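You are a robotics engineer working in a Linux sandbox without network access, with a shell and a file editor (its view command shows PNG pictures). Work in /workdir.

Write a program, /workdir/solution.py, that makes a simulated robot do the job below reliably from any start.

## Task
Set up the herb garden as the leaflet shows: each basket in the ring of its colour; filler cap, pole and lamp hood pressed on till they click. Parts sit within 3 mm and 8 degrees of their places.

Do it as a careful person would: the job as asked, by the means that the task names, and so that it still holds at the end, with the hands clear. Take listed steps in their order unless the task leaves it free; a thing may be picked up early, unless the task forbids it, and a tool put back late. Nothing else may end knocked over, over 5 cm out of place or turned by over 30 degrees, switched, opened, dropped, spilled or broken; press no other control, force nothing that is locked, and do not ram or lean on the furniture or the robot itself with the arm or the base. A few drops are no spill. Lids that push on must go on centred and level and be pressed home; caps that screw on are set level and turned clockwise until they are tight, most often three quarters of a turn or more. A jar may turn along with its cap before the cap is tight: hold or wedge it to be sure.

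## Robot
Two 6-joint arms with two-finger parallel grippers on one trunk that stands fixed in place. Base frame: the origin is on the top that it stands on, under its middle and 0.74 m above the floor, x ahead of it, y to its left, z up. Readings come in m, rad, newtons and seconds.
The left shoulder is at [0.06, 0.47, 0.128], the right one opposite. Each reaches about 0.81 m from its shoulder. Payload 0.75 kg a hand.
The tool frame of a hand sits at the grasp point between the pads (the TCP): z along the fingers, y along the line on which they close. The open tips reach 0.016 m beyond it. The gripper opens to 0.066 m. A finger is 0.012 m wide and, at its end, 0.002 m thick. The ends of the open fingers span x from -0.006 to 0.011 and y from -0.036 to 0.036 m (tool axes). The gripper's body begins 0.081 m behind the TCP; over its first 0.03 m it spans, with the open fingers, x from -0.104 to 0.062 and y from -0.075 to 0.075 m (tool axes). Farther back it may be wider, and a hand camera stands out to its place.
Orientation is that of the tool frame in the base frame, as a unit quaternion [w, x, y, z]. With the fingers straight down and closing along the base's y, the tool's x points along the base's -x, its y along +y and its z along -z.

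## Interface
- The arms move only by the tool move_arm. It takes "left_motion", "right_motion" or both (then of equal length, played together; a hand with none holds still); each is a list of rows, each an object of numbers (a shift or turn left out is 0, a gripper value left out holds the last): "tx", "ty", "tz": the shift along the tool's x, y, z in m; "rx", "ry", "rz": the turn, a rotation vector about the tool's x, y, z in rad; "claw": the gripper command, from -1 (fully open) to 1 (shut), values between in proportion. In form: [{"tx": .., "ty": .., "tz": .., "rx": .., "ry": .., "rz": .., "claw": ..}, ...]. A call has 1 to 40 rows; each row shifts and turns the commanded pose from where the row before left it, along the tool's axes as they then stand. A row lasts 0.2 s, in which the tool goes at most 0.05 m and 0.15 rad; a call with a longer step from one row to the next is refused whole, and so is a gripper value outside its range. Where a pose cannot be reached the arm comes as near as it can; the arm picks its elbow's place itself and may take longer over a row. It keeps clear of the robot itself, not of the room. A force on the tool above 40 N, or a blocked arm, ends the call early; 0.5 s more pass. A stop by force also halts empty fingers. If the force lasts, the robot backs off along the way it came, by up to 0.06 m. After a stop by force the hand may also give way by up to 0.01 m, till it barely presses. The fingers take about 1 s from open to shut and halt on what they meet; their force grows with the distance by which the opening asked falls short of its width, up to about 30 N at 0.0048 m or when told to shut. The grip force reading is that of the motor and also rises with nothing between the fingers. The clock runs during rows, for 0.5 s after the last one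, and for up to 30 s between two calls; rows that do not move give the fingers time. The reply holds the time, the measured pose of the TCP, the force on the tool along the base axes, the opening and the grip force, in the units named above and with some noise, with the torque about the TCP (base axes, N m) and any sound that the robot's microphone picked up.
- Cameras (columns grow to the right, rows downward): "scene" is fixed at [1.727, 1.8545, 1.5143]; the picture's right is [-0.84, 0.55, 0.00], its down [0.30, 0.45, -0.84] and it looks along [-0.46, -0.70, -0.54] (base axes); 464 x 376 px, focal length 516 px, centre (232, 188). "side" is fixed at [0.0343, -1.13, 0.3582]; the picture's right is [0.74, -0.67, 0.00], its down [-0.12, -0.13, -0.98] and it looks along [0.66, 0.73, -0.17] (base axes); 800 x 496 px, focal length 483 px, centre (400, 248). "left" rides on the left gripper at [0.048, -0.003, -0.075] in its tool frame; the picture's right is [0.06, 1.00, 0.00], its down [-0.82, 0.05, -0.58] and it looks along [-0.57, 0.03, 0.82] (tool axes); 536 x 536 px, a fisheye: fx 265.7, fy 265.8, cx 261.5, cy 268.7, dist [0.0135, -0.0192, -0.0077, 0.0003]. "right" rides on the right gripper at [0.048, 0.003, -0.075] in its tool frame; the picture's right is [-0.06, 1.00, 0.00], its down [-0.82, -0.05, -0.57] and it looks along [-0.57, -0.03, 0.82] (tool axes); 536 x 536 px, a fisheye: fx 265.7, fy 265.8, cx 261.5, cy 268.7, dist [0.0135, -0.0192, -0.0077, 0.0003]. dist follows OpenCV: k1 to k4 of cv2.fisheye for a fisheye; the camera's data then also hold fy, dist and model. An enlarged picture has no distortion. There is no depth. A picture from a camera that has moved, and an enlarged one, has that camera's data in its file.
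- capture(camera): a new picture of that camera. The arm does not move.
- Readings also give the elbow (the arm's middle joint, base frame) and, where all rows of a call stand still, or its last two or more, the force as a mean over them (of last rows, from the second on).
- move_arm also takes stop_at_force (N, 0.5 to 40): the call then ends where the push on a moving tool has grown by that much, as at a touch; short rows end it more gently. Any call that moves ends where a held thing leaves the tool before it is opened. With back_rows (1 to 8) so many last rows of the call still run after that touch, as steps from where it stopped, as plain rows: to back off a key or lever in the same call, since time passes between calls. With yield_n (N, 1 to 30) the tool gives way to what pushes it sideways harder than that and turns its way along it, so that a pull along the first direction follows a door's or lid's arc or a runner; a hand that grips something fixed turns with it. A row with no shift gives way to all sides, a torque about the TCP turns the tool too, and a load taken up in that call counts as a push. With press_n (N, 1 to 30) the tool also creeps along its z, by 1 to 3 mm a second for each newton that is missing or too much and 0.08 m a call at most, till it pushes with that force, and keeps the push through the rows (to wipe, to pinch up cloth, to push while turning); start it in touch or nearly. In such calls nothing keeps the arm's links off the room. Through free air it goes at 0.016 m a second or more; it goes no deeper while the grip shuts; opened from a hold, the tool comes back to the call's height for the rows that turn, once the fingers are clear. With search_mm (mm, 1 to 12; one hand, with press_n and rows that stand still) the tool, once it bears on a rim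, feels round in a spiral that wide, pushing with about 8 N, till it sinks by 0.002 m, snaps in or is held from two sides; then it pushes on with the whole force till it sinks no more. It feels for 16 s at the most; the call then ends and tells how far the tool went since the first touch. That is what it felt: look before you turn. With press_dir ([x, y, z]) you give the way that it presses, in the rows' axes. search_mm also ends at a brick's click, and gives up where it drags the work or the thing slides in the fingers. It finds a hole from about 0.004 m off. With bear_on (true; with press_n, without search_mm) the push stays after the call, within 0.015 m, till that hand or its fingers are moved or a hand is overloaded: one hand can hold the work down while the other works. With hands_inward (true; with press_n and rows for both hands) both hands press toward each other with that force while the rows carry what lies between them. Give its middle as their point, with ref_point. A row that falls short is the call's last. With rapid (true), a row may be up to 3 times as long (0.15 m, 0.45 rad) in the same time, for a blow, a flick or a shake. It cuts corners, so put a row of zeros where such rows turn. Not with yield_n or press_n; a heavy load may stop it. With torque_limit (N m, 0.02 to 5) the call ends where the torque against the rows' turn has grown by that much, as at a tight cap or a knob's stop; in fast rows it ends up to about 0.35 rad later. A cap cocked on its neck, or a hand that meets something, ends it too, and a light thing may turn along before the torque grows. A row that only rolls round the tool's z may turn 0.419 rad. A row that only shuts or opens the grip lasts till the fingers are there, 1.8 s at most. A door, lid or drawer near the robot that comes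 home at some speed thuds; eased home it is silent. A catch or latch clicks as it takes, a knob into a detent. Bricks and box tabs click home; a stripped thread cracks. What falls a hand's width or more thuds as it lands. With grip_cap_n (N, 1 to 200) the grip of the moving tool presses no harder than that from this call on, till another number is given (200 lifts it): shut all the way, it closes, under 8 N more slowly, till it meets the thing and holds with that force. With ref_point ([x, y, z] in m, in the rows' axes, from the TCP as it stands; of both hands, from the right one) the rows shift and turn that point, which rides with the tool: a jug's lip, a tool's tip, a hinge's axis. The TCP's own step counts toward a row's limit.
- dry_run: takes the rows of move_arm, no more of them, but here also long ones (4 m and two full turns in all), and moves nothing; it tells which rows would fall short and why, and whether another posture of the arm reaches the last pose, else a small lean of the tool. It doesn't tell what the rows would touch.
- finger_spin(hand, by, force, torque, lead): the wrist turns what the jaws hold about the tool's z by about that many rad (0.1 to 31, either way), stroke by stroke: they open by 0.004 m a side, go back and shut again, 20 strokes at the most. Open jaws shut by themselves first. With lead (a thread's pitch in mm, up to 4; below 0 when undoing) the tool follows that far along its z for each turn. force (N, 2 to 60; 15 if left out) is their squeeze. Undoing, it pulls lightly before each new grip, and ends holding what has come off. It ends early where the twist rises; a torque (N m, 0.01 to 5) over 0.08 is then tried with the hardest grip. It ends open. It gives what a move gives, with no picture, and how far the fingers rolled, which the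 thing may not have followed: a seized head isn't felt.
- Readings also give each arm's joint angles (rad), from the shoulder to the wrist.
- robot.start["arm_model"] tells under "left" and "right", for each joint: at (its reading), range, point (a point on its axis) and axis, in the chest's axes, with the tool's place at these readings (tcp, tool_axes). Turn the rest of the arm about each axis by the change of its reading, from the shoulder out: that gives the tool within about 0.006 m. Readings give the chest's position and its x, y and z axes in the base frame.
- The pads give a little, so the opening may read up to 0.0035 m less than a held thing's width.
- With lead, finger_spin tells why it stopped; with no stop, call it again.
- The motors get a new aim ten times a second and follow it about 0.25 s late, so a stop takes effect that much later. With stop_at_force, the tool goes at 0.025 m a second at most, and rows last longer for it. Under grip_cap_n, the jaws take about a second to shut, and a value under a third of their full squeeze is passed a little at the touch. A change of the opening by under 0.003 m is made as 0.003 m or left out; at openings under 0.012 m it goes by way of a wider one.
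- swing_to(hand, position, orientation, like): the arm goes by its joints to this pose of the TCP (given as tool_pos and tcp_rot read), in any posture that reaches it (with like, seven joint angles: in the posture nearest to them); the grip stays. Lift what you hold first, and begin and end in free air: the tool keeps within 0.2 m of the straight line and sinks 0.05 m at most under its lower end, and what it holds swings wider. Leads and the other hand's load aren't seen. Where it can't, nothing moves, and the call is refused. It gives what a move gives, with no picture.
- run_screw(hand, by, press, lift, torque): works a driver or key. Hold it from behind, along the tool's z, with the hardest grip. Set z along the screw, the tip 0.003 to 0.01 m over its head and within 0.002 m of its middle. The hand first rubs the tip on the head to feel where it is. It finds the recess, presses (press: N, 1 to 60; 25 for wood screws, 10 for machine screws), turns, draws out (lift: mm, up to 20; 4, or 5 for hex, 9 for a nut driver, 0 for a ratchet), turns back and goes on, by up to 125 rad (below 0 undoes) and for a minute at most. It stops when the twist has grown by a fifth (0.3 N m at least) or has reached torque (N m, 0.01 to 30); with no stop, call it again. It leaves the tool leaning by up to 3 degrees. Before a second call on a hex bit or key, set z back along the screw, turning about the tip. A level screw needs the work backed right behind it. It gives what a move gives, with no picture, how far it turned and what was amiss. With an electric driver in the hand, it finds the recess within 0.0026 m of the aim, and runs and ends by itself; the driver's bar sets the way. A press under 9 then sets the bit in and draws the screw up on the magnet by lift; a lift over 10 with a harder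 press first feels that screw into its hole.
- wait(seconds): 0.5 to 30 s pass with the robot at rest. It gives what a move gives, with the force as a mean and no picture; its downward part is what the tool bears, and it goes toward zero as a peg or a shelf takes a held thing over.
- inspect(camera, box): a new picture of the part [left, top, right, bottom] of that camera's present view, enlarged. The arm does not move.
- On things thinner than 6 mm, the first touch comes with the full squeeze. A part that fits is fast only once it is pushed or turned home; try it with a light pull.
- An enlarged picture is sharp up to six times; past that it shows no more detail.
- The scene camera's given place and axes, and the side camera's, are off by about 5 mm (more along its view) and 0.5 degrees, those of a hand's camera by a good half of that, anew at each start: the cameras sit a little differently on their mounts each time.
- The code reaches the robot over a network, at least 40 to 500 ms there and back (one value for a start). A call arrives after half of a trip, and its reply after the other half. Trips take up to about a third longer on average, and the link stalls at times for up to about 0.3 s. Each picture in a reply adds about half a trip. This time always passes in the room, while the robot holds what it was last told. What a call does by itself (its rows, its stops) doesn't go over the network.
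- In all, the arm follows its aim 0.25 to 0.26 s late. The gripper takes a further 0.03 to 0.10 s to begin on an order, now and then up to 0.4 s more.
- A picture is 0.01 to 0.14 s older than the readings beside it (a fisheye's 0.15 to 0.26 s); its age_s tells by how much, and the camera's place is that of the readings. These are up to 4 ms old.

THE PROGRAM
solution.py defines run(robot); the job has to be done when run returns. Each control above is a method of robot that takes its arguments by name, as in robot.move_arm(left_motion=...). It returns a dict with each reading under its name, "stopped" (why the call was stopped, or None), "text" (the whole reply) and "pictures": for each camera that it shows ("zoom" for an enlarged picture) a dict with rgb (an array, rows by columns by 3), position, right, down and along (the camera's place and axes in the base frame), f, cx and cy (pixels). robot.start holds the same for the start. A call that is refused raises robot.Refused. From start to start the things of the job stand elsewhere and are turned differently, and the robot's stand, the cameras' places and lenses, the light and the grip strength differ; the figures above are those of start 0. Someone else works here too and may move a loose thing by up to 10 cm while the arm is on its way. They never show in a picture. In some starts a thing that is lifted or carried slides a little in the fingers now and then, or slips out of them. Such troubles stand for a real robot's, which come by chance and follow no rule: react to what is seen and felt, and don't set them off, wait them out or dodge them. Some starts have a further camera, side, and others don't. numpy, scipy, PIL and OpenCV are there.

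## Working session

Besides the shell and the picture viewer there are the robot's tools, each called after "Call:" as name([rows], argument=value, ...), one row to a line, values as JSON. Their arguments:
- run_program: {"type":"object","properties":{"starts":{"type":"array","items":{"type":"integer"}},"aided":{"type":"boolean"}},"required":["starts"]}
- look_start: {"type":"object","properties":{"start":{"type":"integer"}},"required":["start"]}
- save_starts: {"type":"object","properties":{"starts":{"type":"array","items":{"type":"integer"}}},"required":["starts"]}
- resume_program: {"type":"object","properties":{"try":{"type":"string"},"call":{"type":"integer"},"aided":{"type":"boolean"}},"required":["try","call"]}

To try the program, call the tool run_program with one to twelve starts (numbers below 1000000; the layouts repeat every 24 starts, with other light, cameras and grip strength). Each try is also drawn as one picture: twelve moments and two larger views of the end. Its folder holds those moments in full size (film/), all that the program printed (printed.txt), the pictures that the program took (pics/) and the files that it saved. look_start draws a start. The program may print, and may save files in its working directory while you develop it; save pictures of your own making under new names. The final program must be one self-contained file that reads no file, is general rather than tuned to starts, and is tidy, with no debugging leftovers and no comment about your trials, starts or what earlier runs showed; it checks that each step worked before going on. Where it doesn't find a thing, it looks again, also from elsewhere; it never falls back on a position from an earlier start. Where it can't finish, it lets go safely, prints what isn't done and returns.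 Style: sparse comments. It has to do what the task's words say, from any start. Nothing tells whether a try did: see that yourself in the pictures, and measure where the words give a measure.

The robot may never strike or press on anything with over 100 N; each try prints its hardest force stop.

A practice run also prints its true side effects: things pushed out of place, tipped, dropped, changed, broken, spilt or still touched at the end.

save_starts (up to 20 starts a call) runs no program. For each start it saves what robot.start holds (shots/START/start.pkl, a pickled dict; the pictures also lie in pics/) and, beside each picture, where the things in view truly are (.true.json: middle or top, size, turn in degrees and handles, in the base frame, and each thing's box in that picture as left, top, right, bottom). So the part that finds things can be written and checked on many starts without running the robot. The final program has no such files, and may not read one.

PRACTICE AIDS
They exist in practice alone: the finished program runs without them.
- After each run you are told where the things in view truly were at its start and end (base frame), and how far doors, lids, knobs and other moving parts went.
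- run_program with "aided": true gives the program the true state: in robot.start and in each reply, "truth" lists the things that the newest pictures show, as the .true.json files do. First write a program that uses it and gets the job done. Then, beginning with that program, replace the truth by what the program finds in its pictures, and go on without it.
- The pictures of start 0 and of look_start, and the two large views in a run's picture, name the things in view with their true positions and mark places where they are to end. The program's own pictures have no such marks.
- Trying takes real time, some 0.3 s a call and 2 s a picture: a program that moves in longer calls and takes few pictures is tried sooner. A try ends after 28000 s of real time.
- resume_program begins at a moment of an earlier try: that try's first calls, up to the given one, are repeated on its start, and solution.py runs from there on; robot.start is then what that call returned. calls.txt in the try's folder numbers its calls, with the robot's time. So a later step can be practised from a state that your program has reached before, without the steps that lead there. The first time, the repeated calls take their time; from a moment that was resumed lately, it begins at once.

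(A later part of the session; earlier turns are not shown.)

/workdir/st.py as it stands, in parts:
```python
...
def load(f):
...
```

View /tmp/end.png

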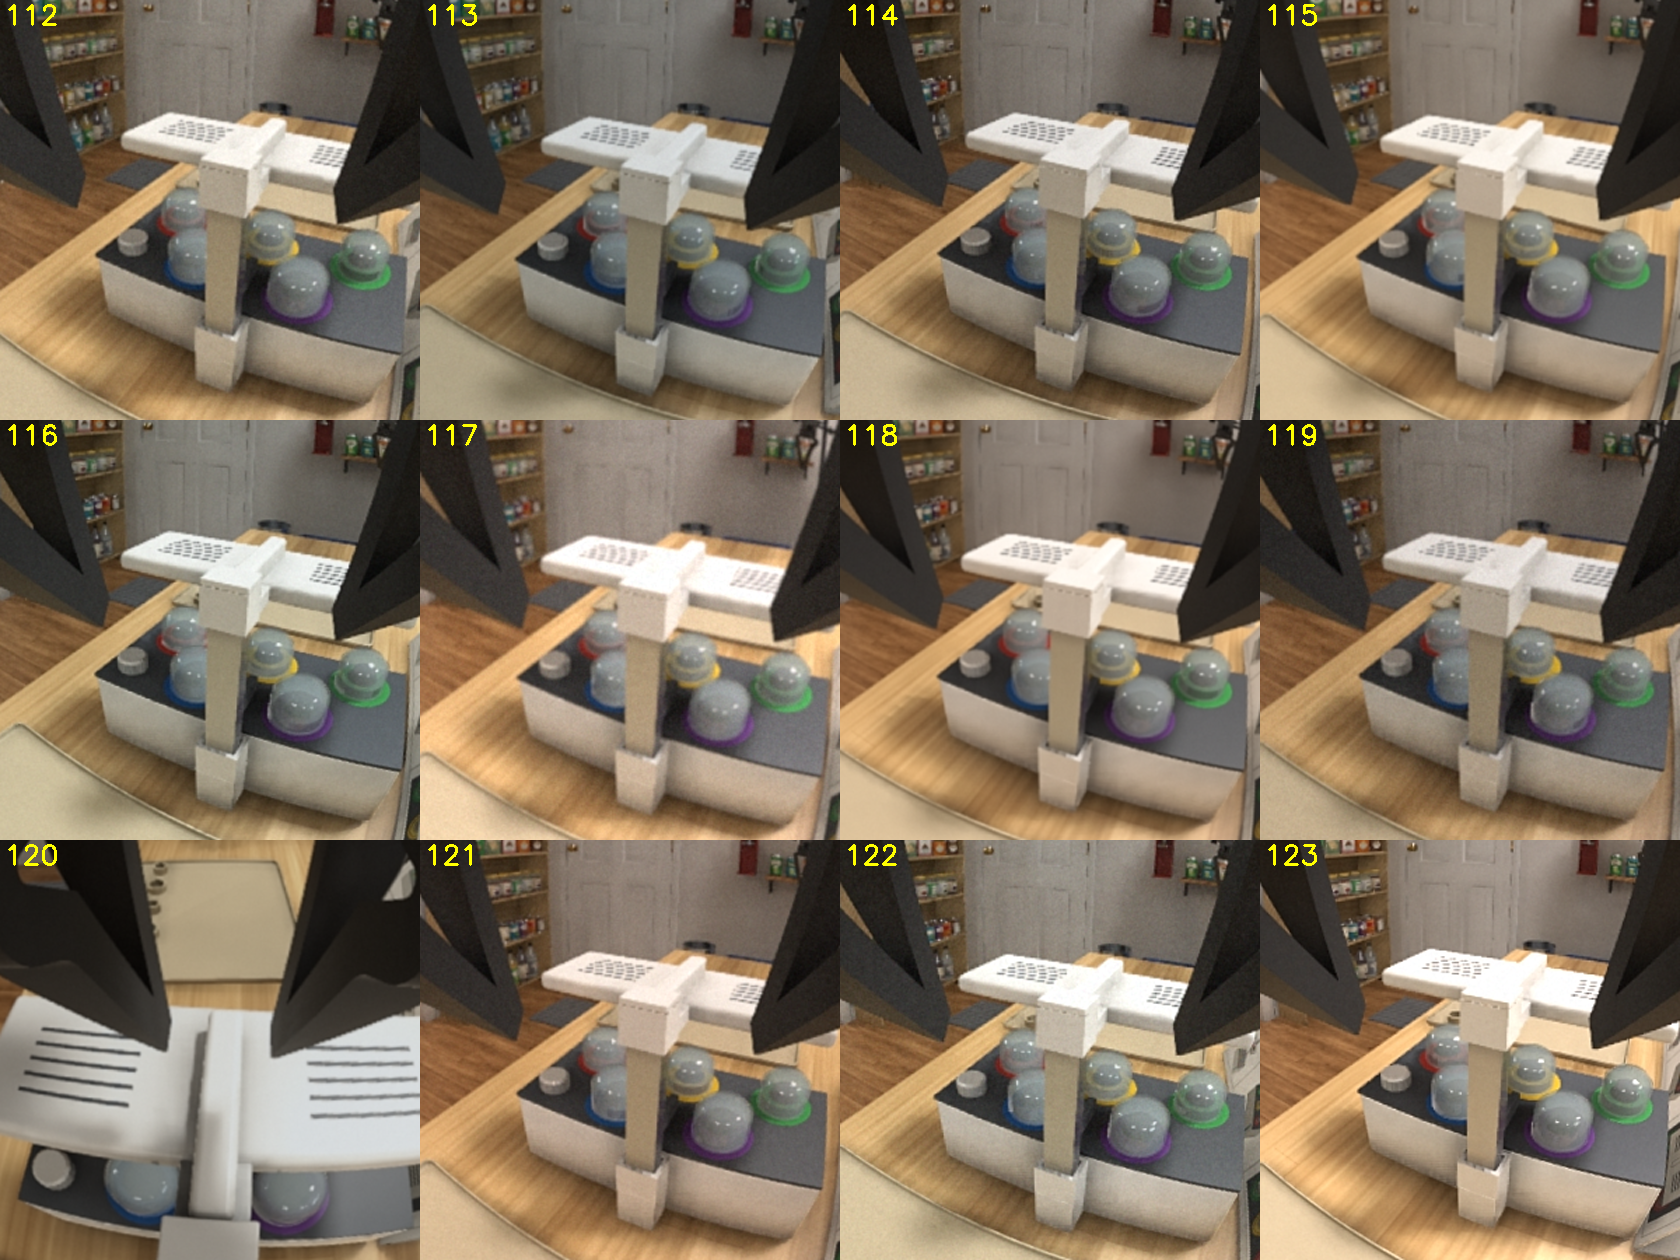

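View /tmp/cones.png

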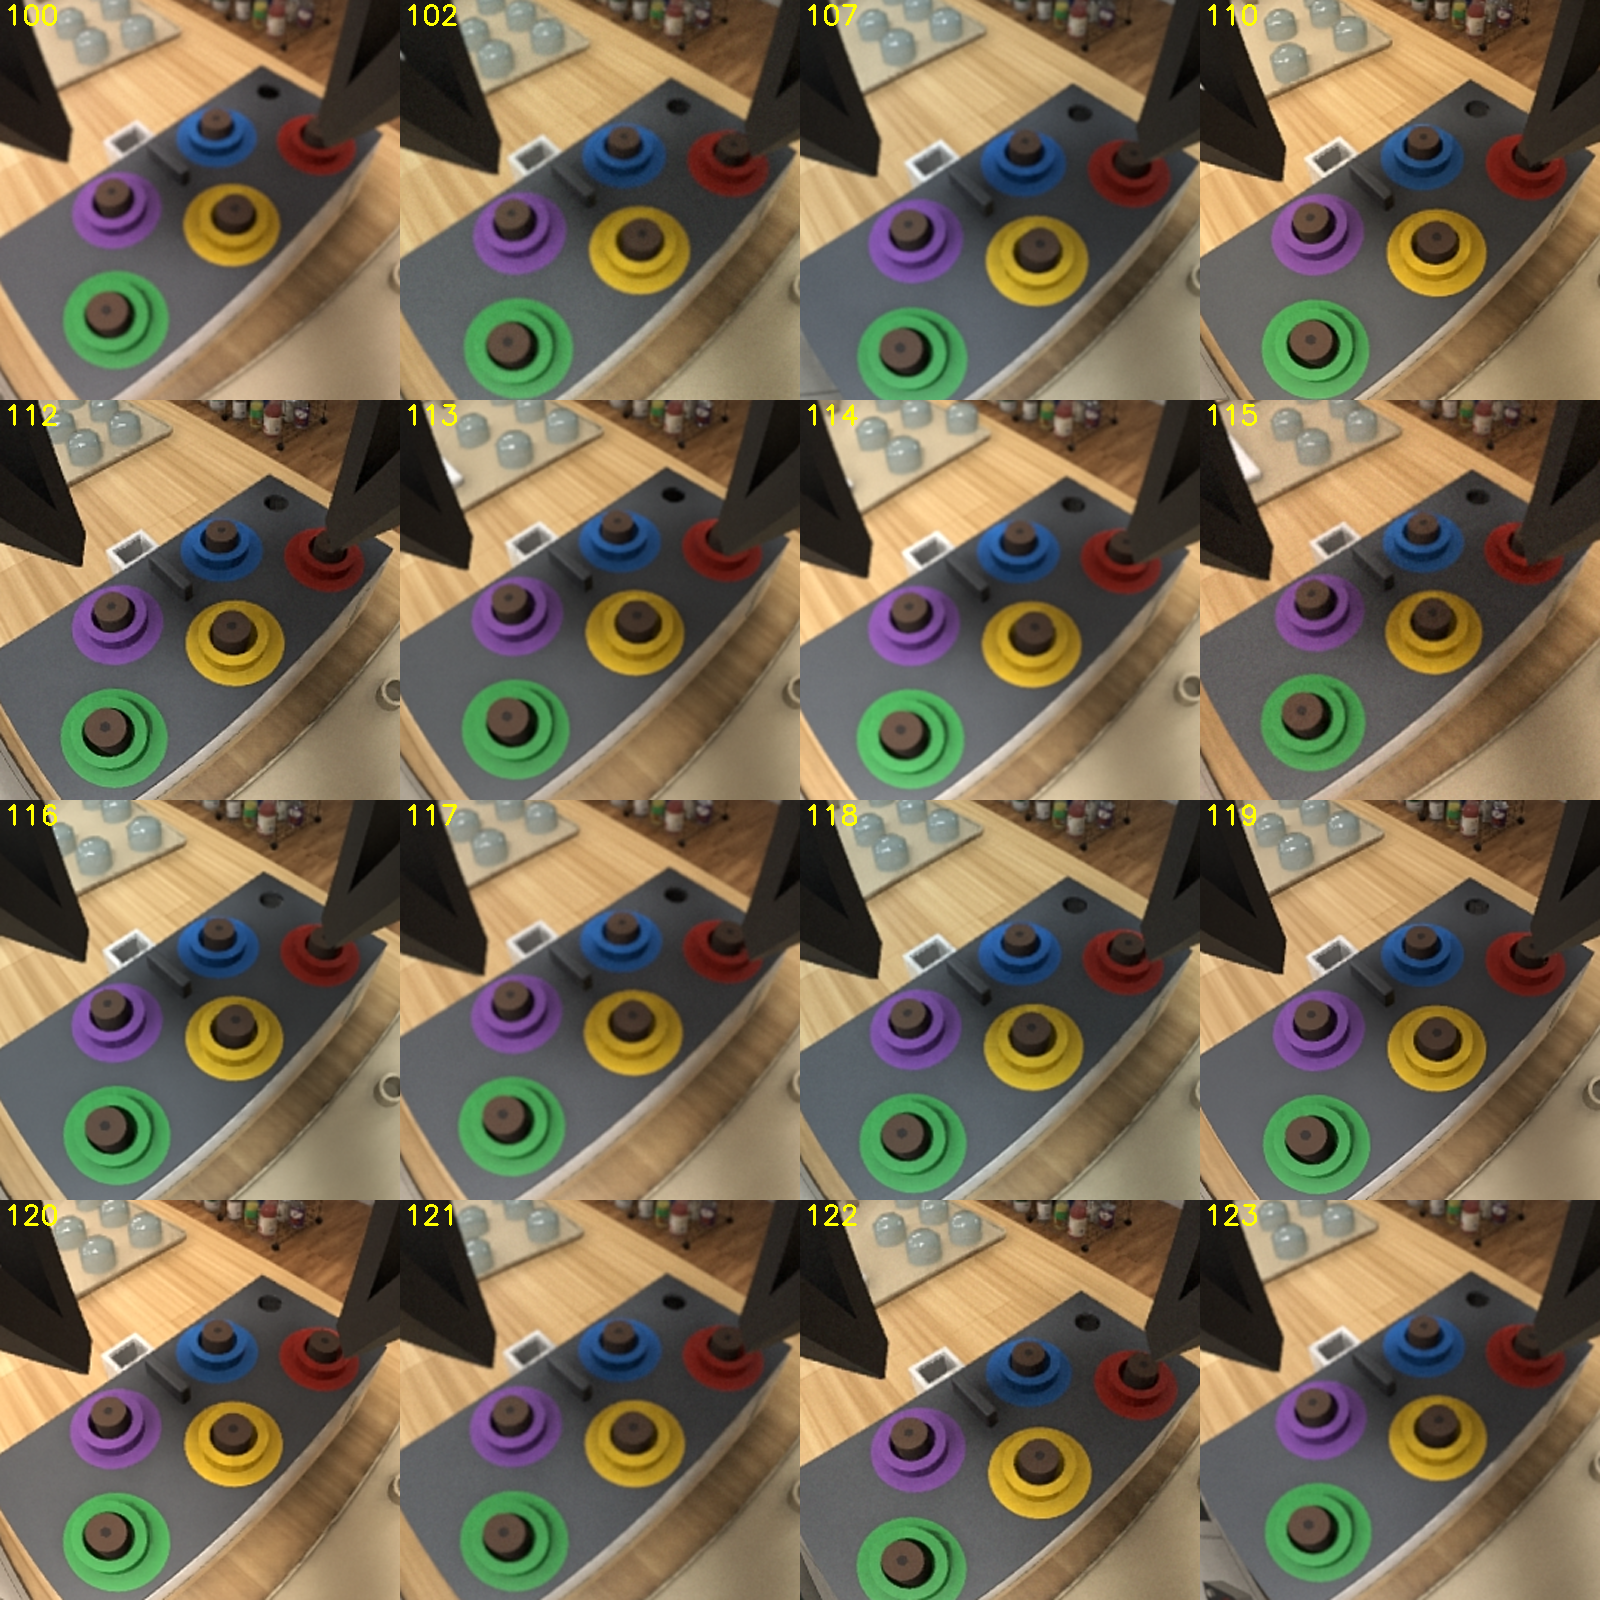

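```bash
cd /workdir && python3 - <<'E'
import glob,cv2,json,os,numpy as np
num=lambda f:int(os.path.basename(f).split('_')[0])
def L(s,side='*'): return sorted(glob.glob(f'/workdir/runs/027_start{s}/pics/*_{side}.png'),key=num)
def tile(f,tag,box=np.s_[130:490,88:448]):
    im=cv2.resize(cv2.imread(f)[::-1,::-1][box],(420,420),interpolation=cv2.INTER_CUBIC).copy()
    cv2.putText(im,f'{tag} #{num(f)}',(4,24),0,.7,(0,255,255),2);return im
print([os.path.basename(f) for f in L(120,'left')[-4:]])
ims=[tile(L(120,'left')[-1],'120 end')]
F=[f for f in L(119,'left') if 105<=num(f)<=115];ims+=[tile(f,'119') for f in F]
# seek views: three pictures in a row from about .29 m
for s in (117,118,120):
    F=[f for f in L(s) if num(f)>55 and ('left' in f or 'right' in f)];n=0;prev=-99
    P=[np.array(json.load(open(f[:-4]+'.json'))['position']) for f in F]
    for i in range(1,len(F)-2):
        if all(.22<P[j][2]<.32 for j in (i,i+1,i+2)) and P[i-1][2]<.2+.1*(s==120) and num(F[i+2])-num(F[i])<=10 and num(F[i])-prev>30:
            prev=num(F[i]);print(s,os.path.basename(F[i-1]),P[i-1].round(2));ims+=[tile(F[i-1],f'{s} before'),tile(F[i],f'{s} after')]
ims=ims[:20];ims+=[0*ims[0]]*(-len(ims)%4)
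cv2.imwrite('/tmp/m.png',np.vstack([np.hstack(ims[i:i+4]) for i in range(0,len(ims),4)]))
E
```

```text
['974_left.png', '981_left.png', '985_left.png', '1002_left.png']
117 855_left.png [0.34 0.42 0.1 ]
118 076_left.png [0.46 0.2  0.15]
118 171_right.png [ 0.47 -0.23  0.07]
120 697_left.png [0.45 0.2  0.18]
120 871_left.png [0.49 0.52 0.21]
120 917_left.png [0.48 0.52 0.21]
```

View /tmp/m.png

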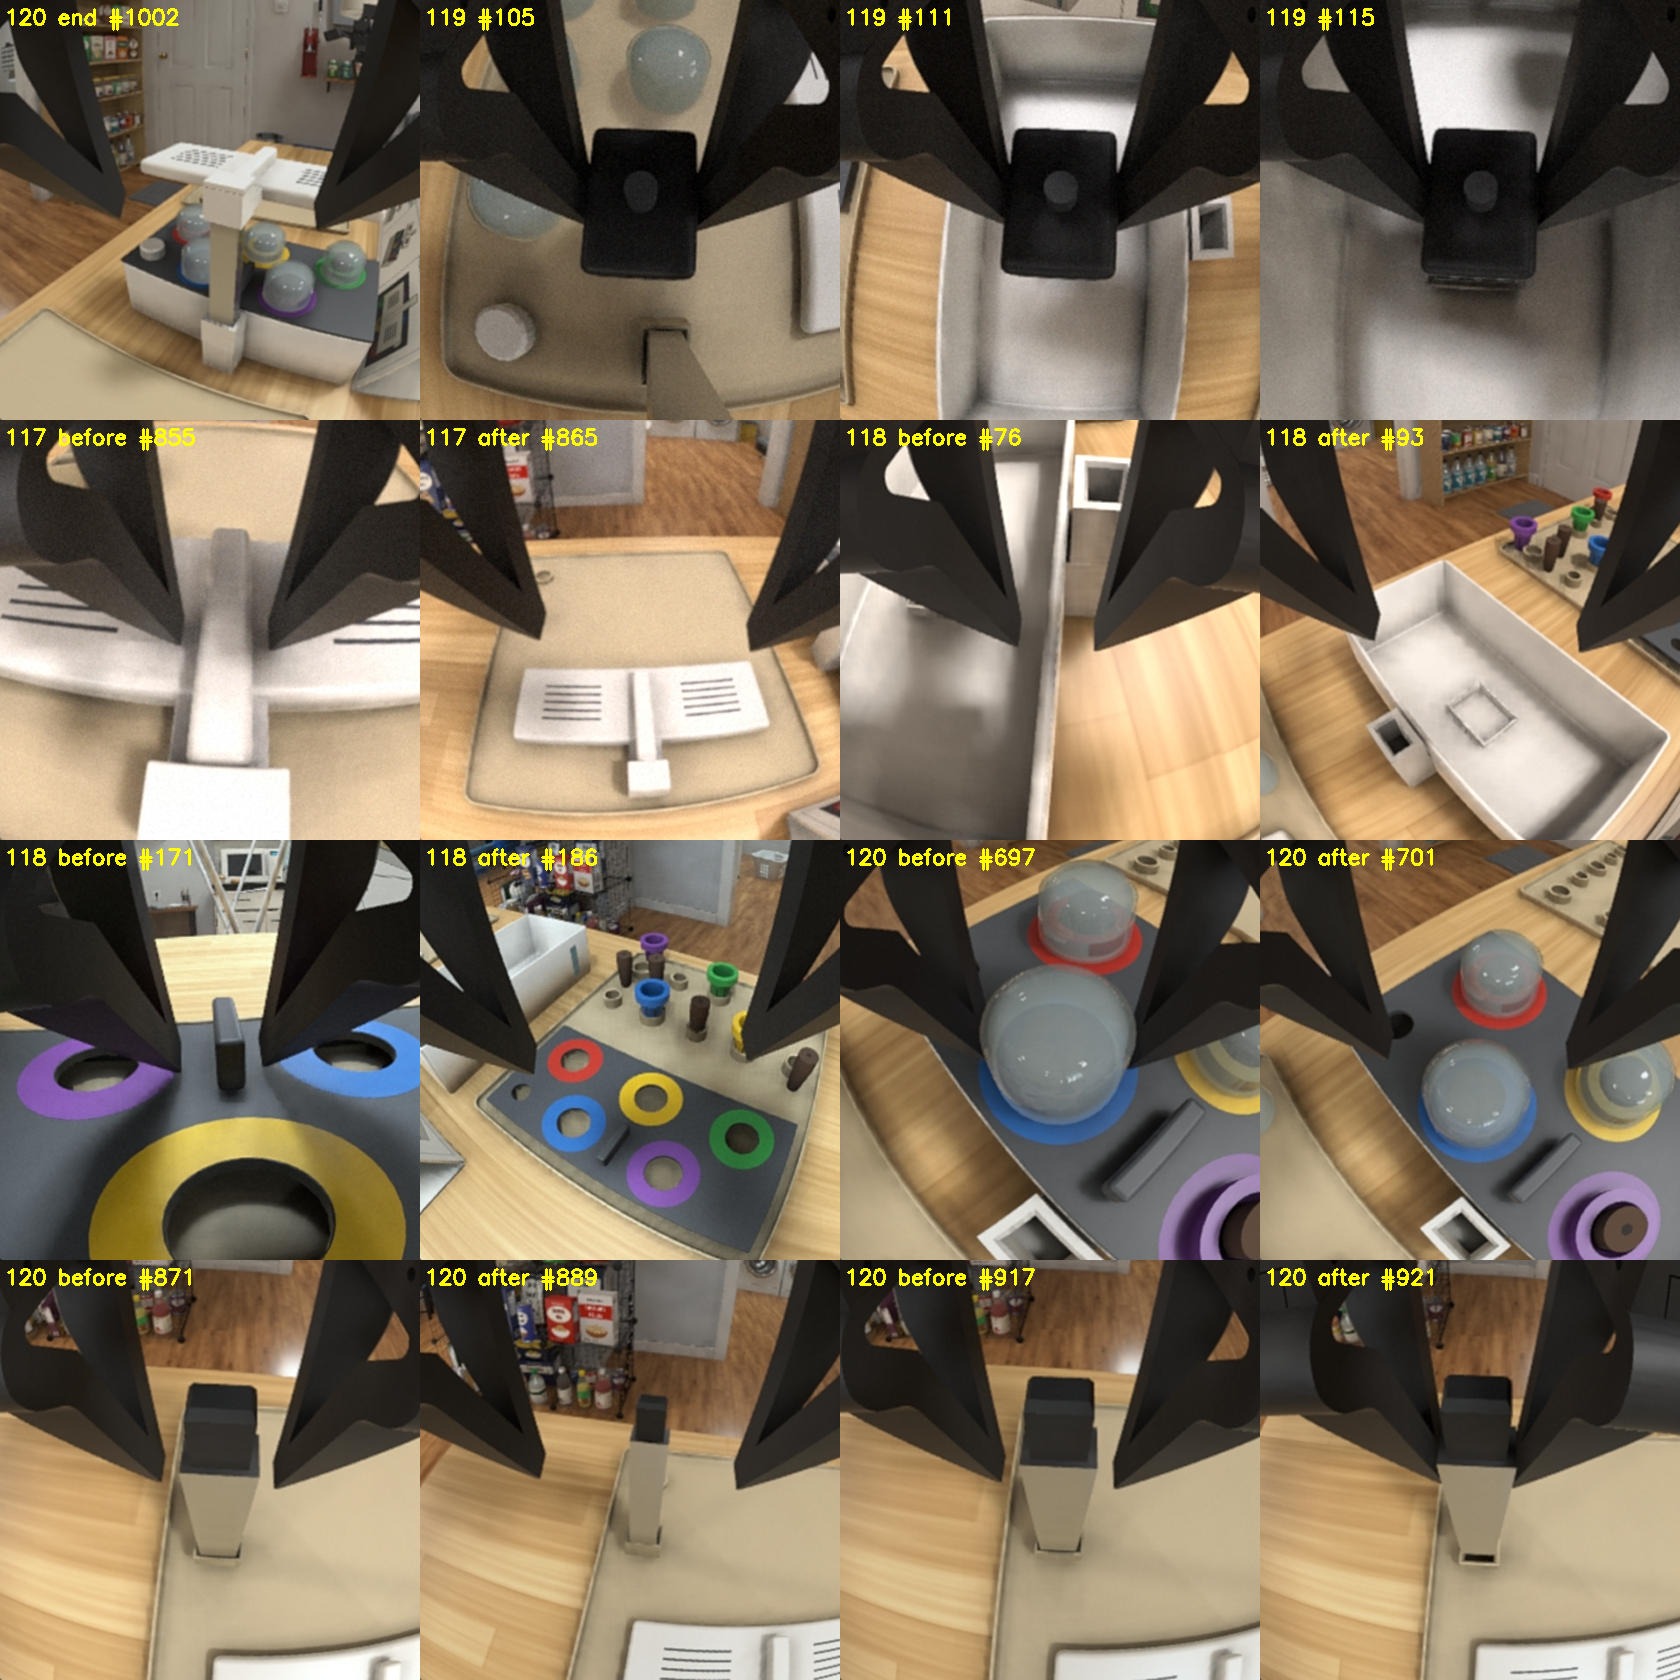

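```bash
cd /workdir && python3 - <<'E'
import cv2,numpy as np
ims=[cv2.resize(cv2.imread(f'/workdir/runs/027_start119/pics/{n}_left.png')[::-1,::-1][110:510,68:468],(480,480),interpolation=cv2.INTER_CUBIC) for n in (125,129,152)]
cv2.imwrite('/tmp/m.png',np.hstack(ims))
E
md5sum solution.py runs/026_start100/solution.py runs/027_start123/solution.py; cat runs/02[67]_*/printed.txt | cut -c1-70 | sort | uniq -c | sort -rn; grep -l "not where" runs/02[67]_*/printed.txt | wc -l; grep -l "slipped\|left the tool" runs/02[67]_*/printed.txt | wc -l
```

```text
d55fc63ce568830d34c40102d549e73f  solution.py
d55fc63ce568830d34c40102d549e73f  runs/026_start100/solution.py
d55fc63ce568830d34c40102d549e73f  runs/027_start123/solution.py
     24 The herb garden is set up; filler cap, pole and lamp hood have clicked
     10 Trying again: the tank is not where it was.
      1 Trying again: the right arm was stopped: stopped in row 4 (right hand)
      1 Trying again: the pump has slipped.
      1 Trying again: the pole is not where it was.
      1 Trying again: the pole has slipped.
      1 Trying again: the left arm was stopped: stopped in row 4 (left hand): 
      1 Trying again: the lamp hood is not where it was.
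      1 Trying again: the dome is not where it was.
      1 Trying again: the dome has slipped.
      1 Trying again: the deck is not where it was.
12
4
```

View /tmp/m.png

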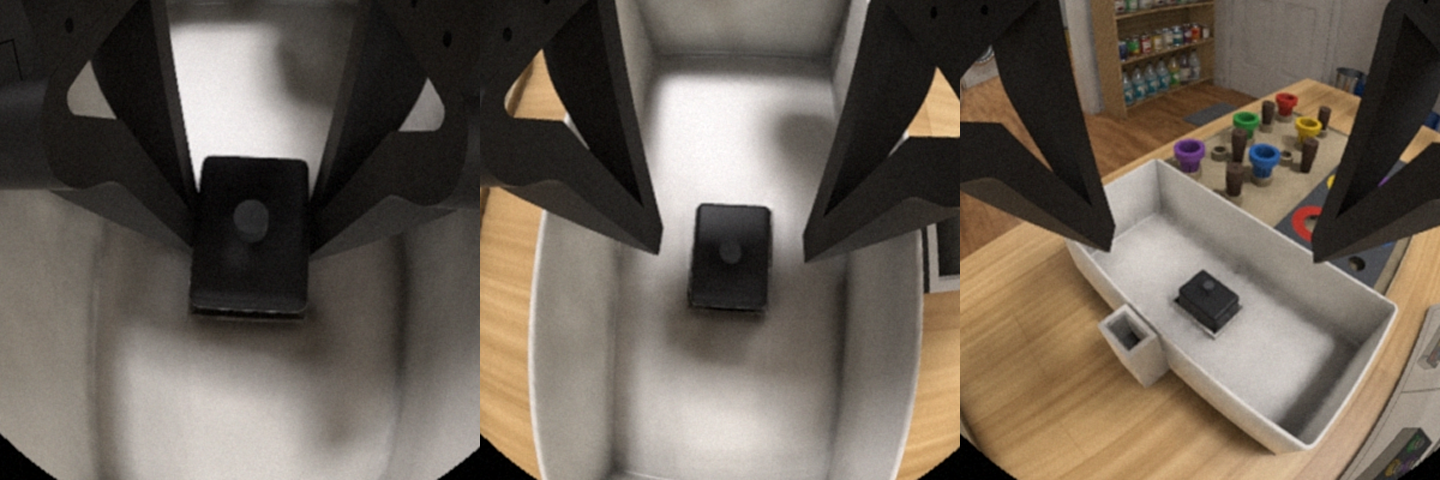

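```bash
cd /workdir && md5sum solution.py && wc -l solution.py && python3 -c "import ast;ast.parse(open('solution.py').read());print('parses')" && grep -nE "open\(|truth|pickle|\.save\(|imwrite" solution.py | head
```

```text
d55fc63ce568830d34c40102d549e73f  solution.py
1779 solution.py
parses
```

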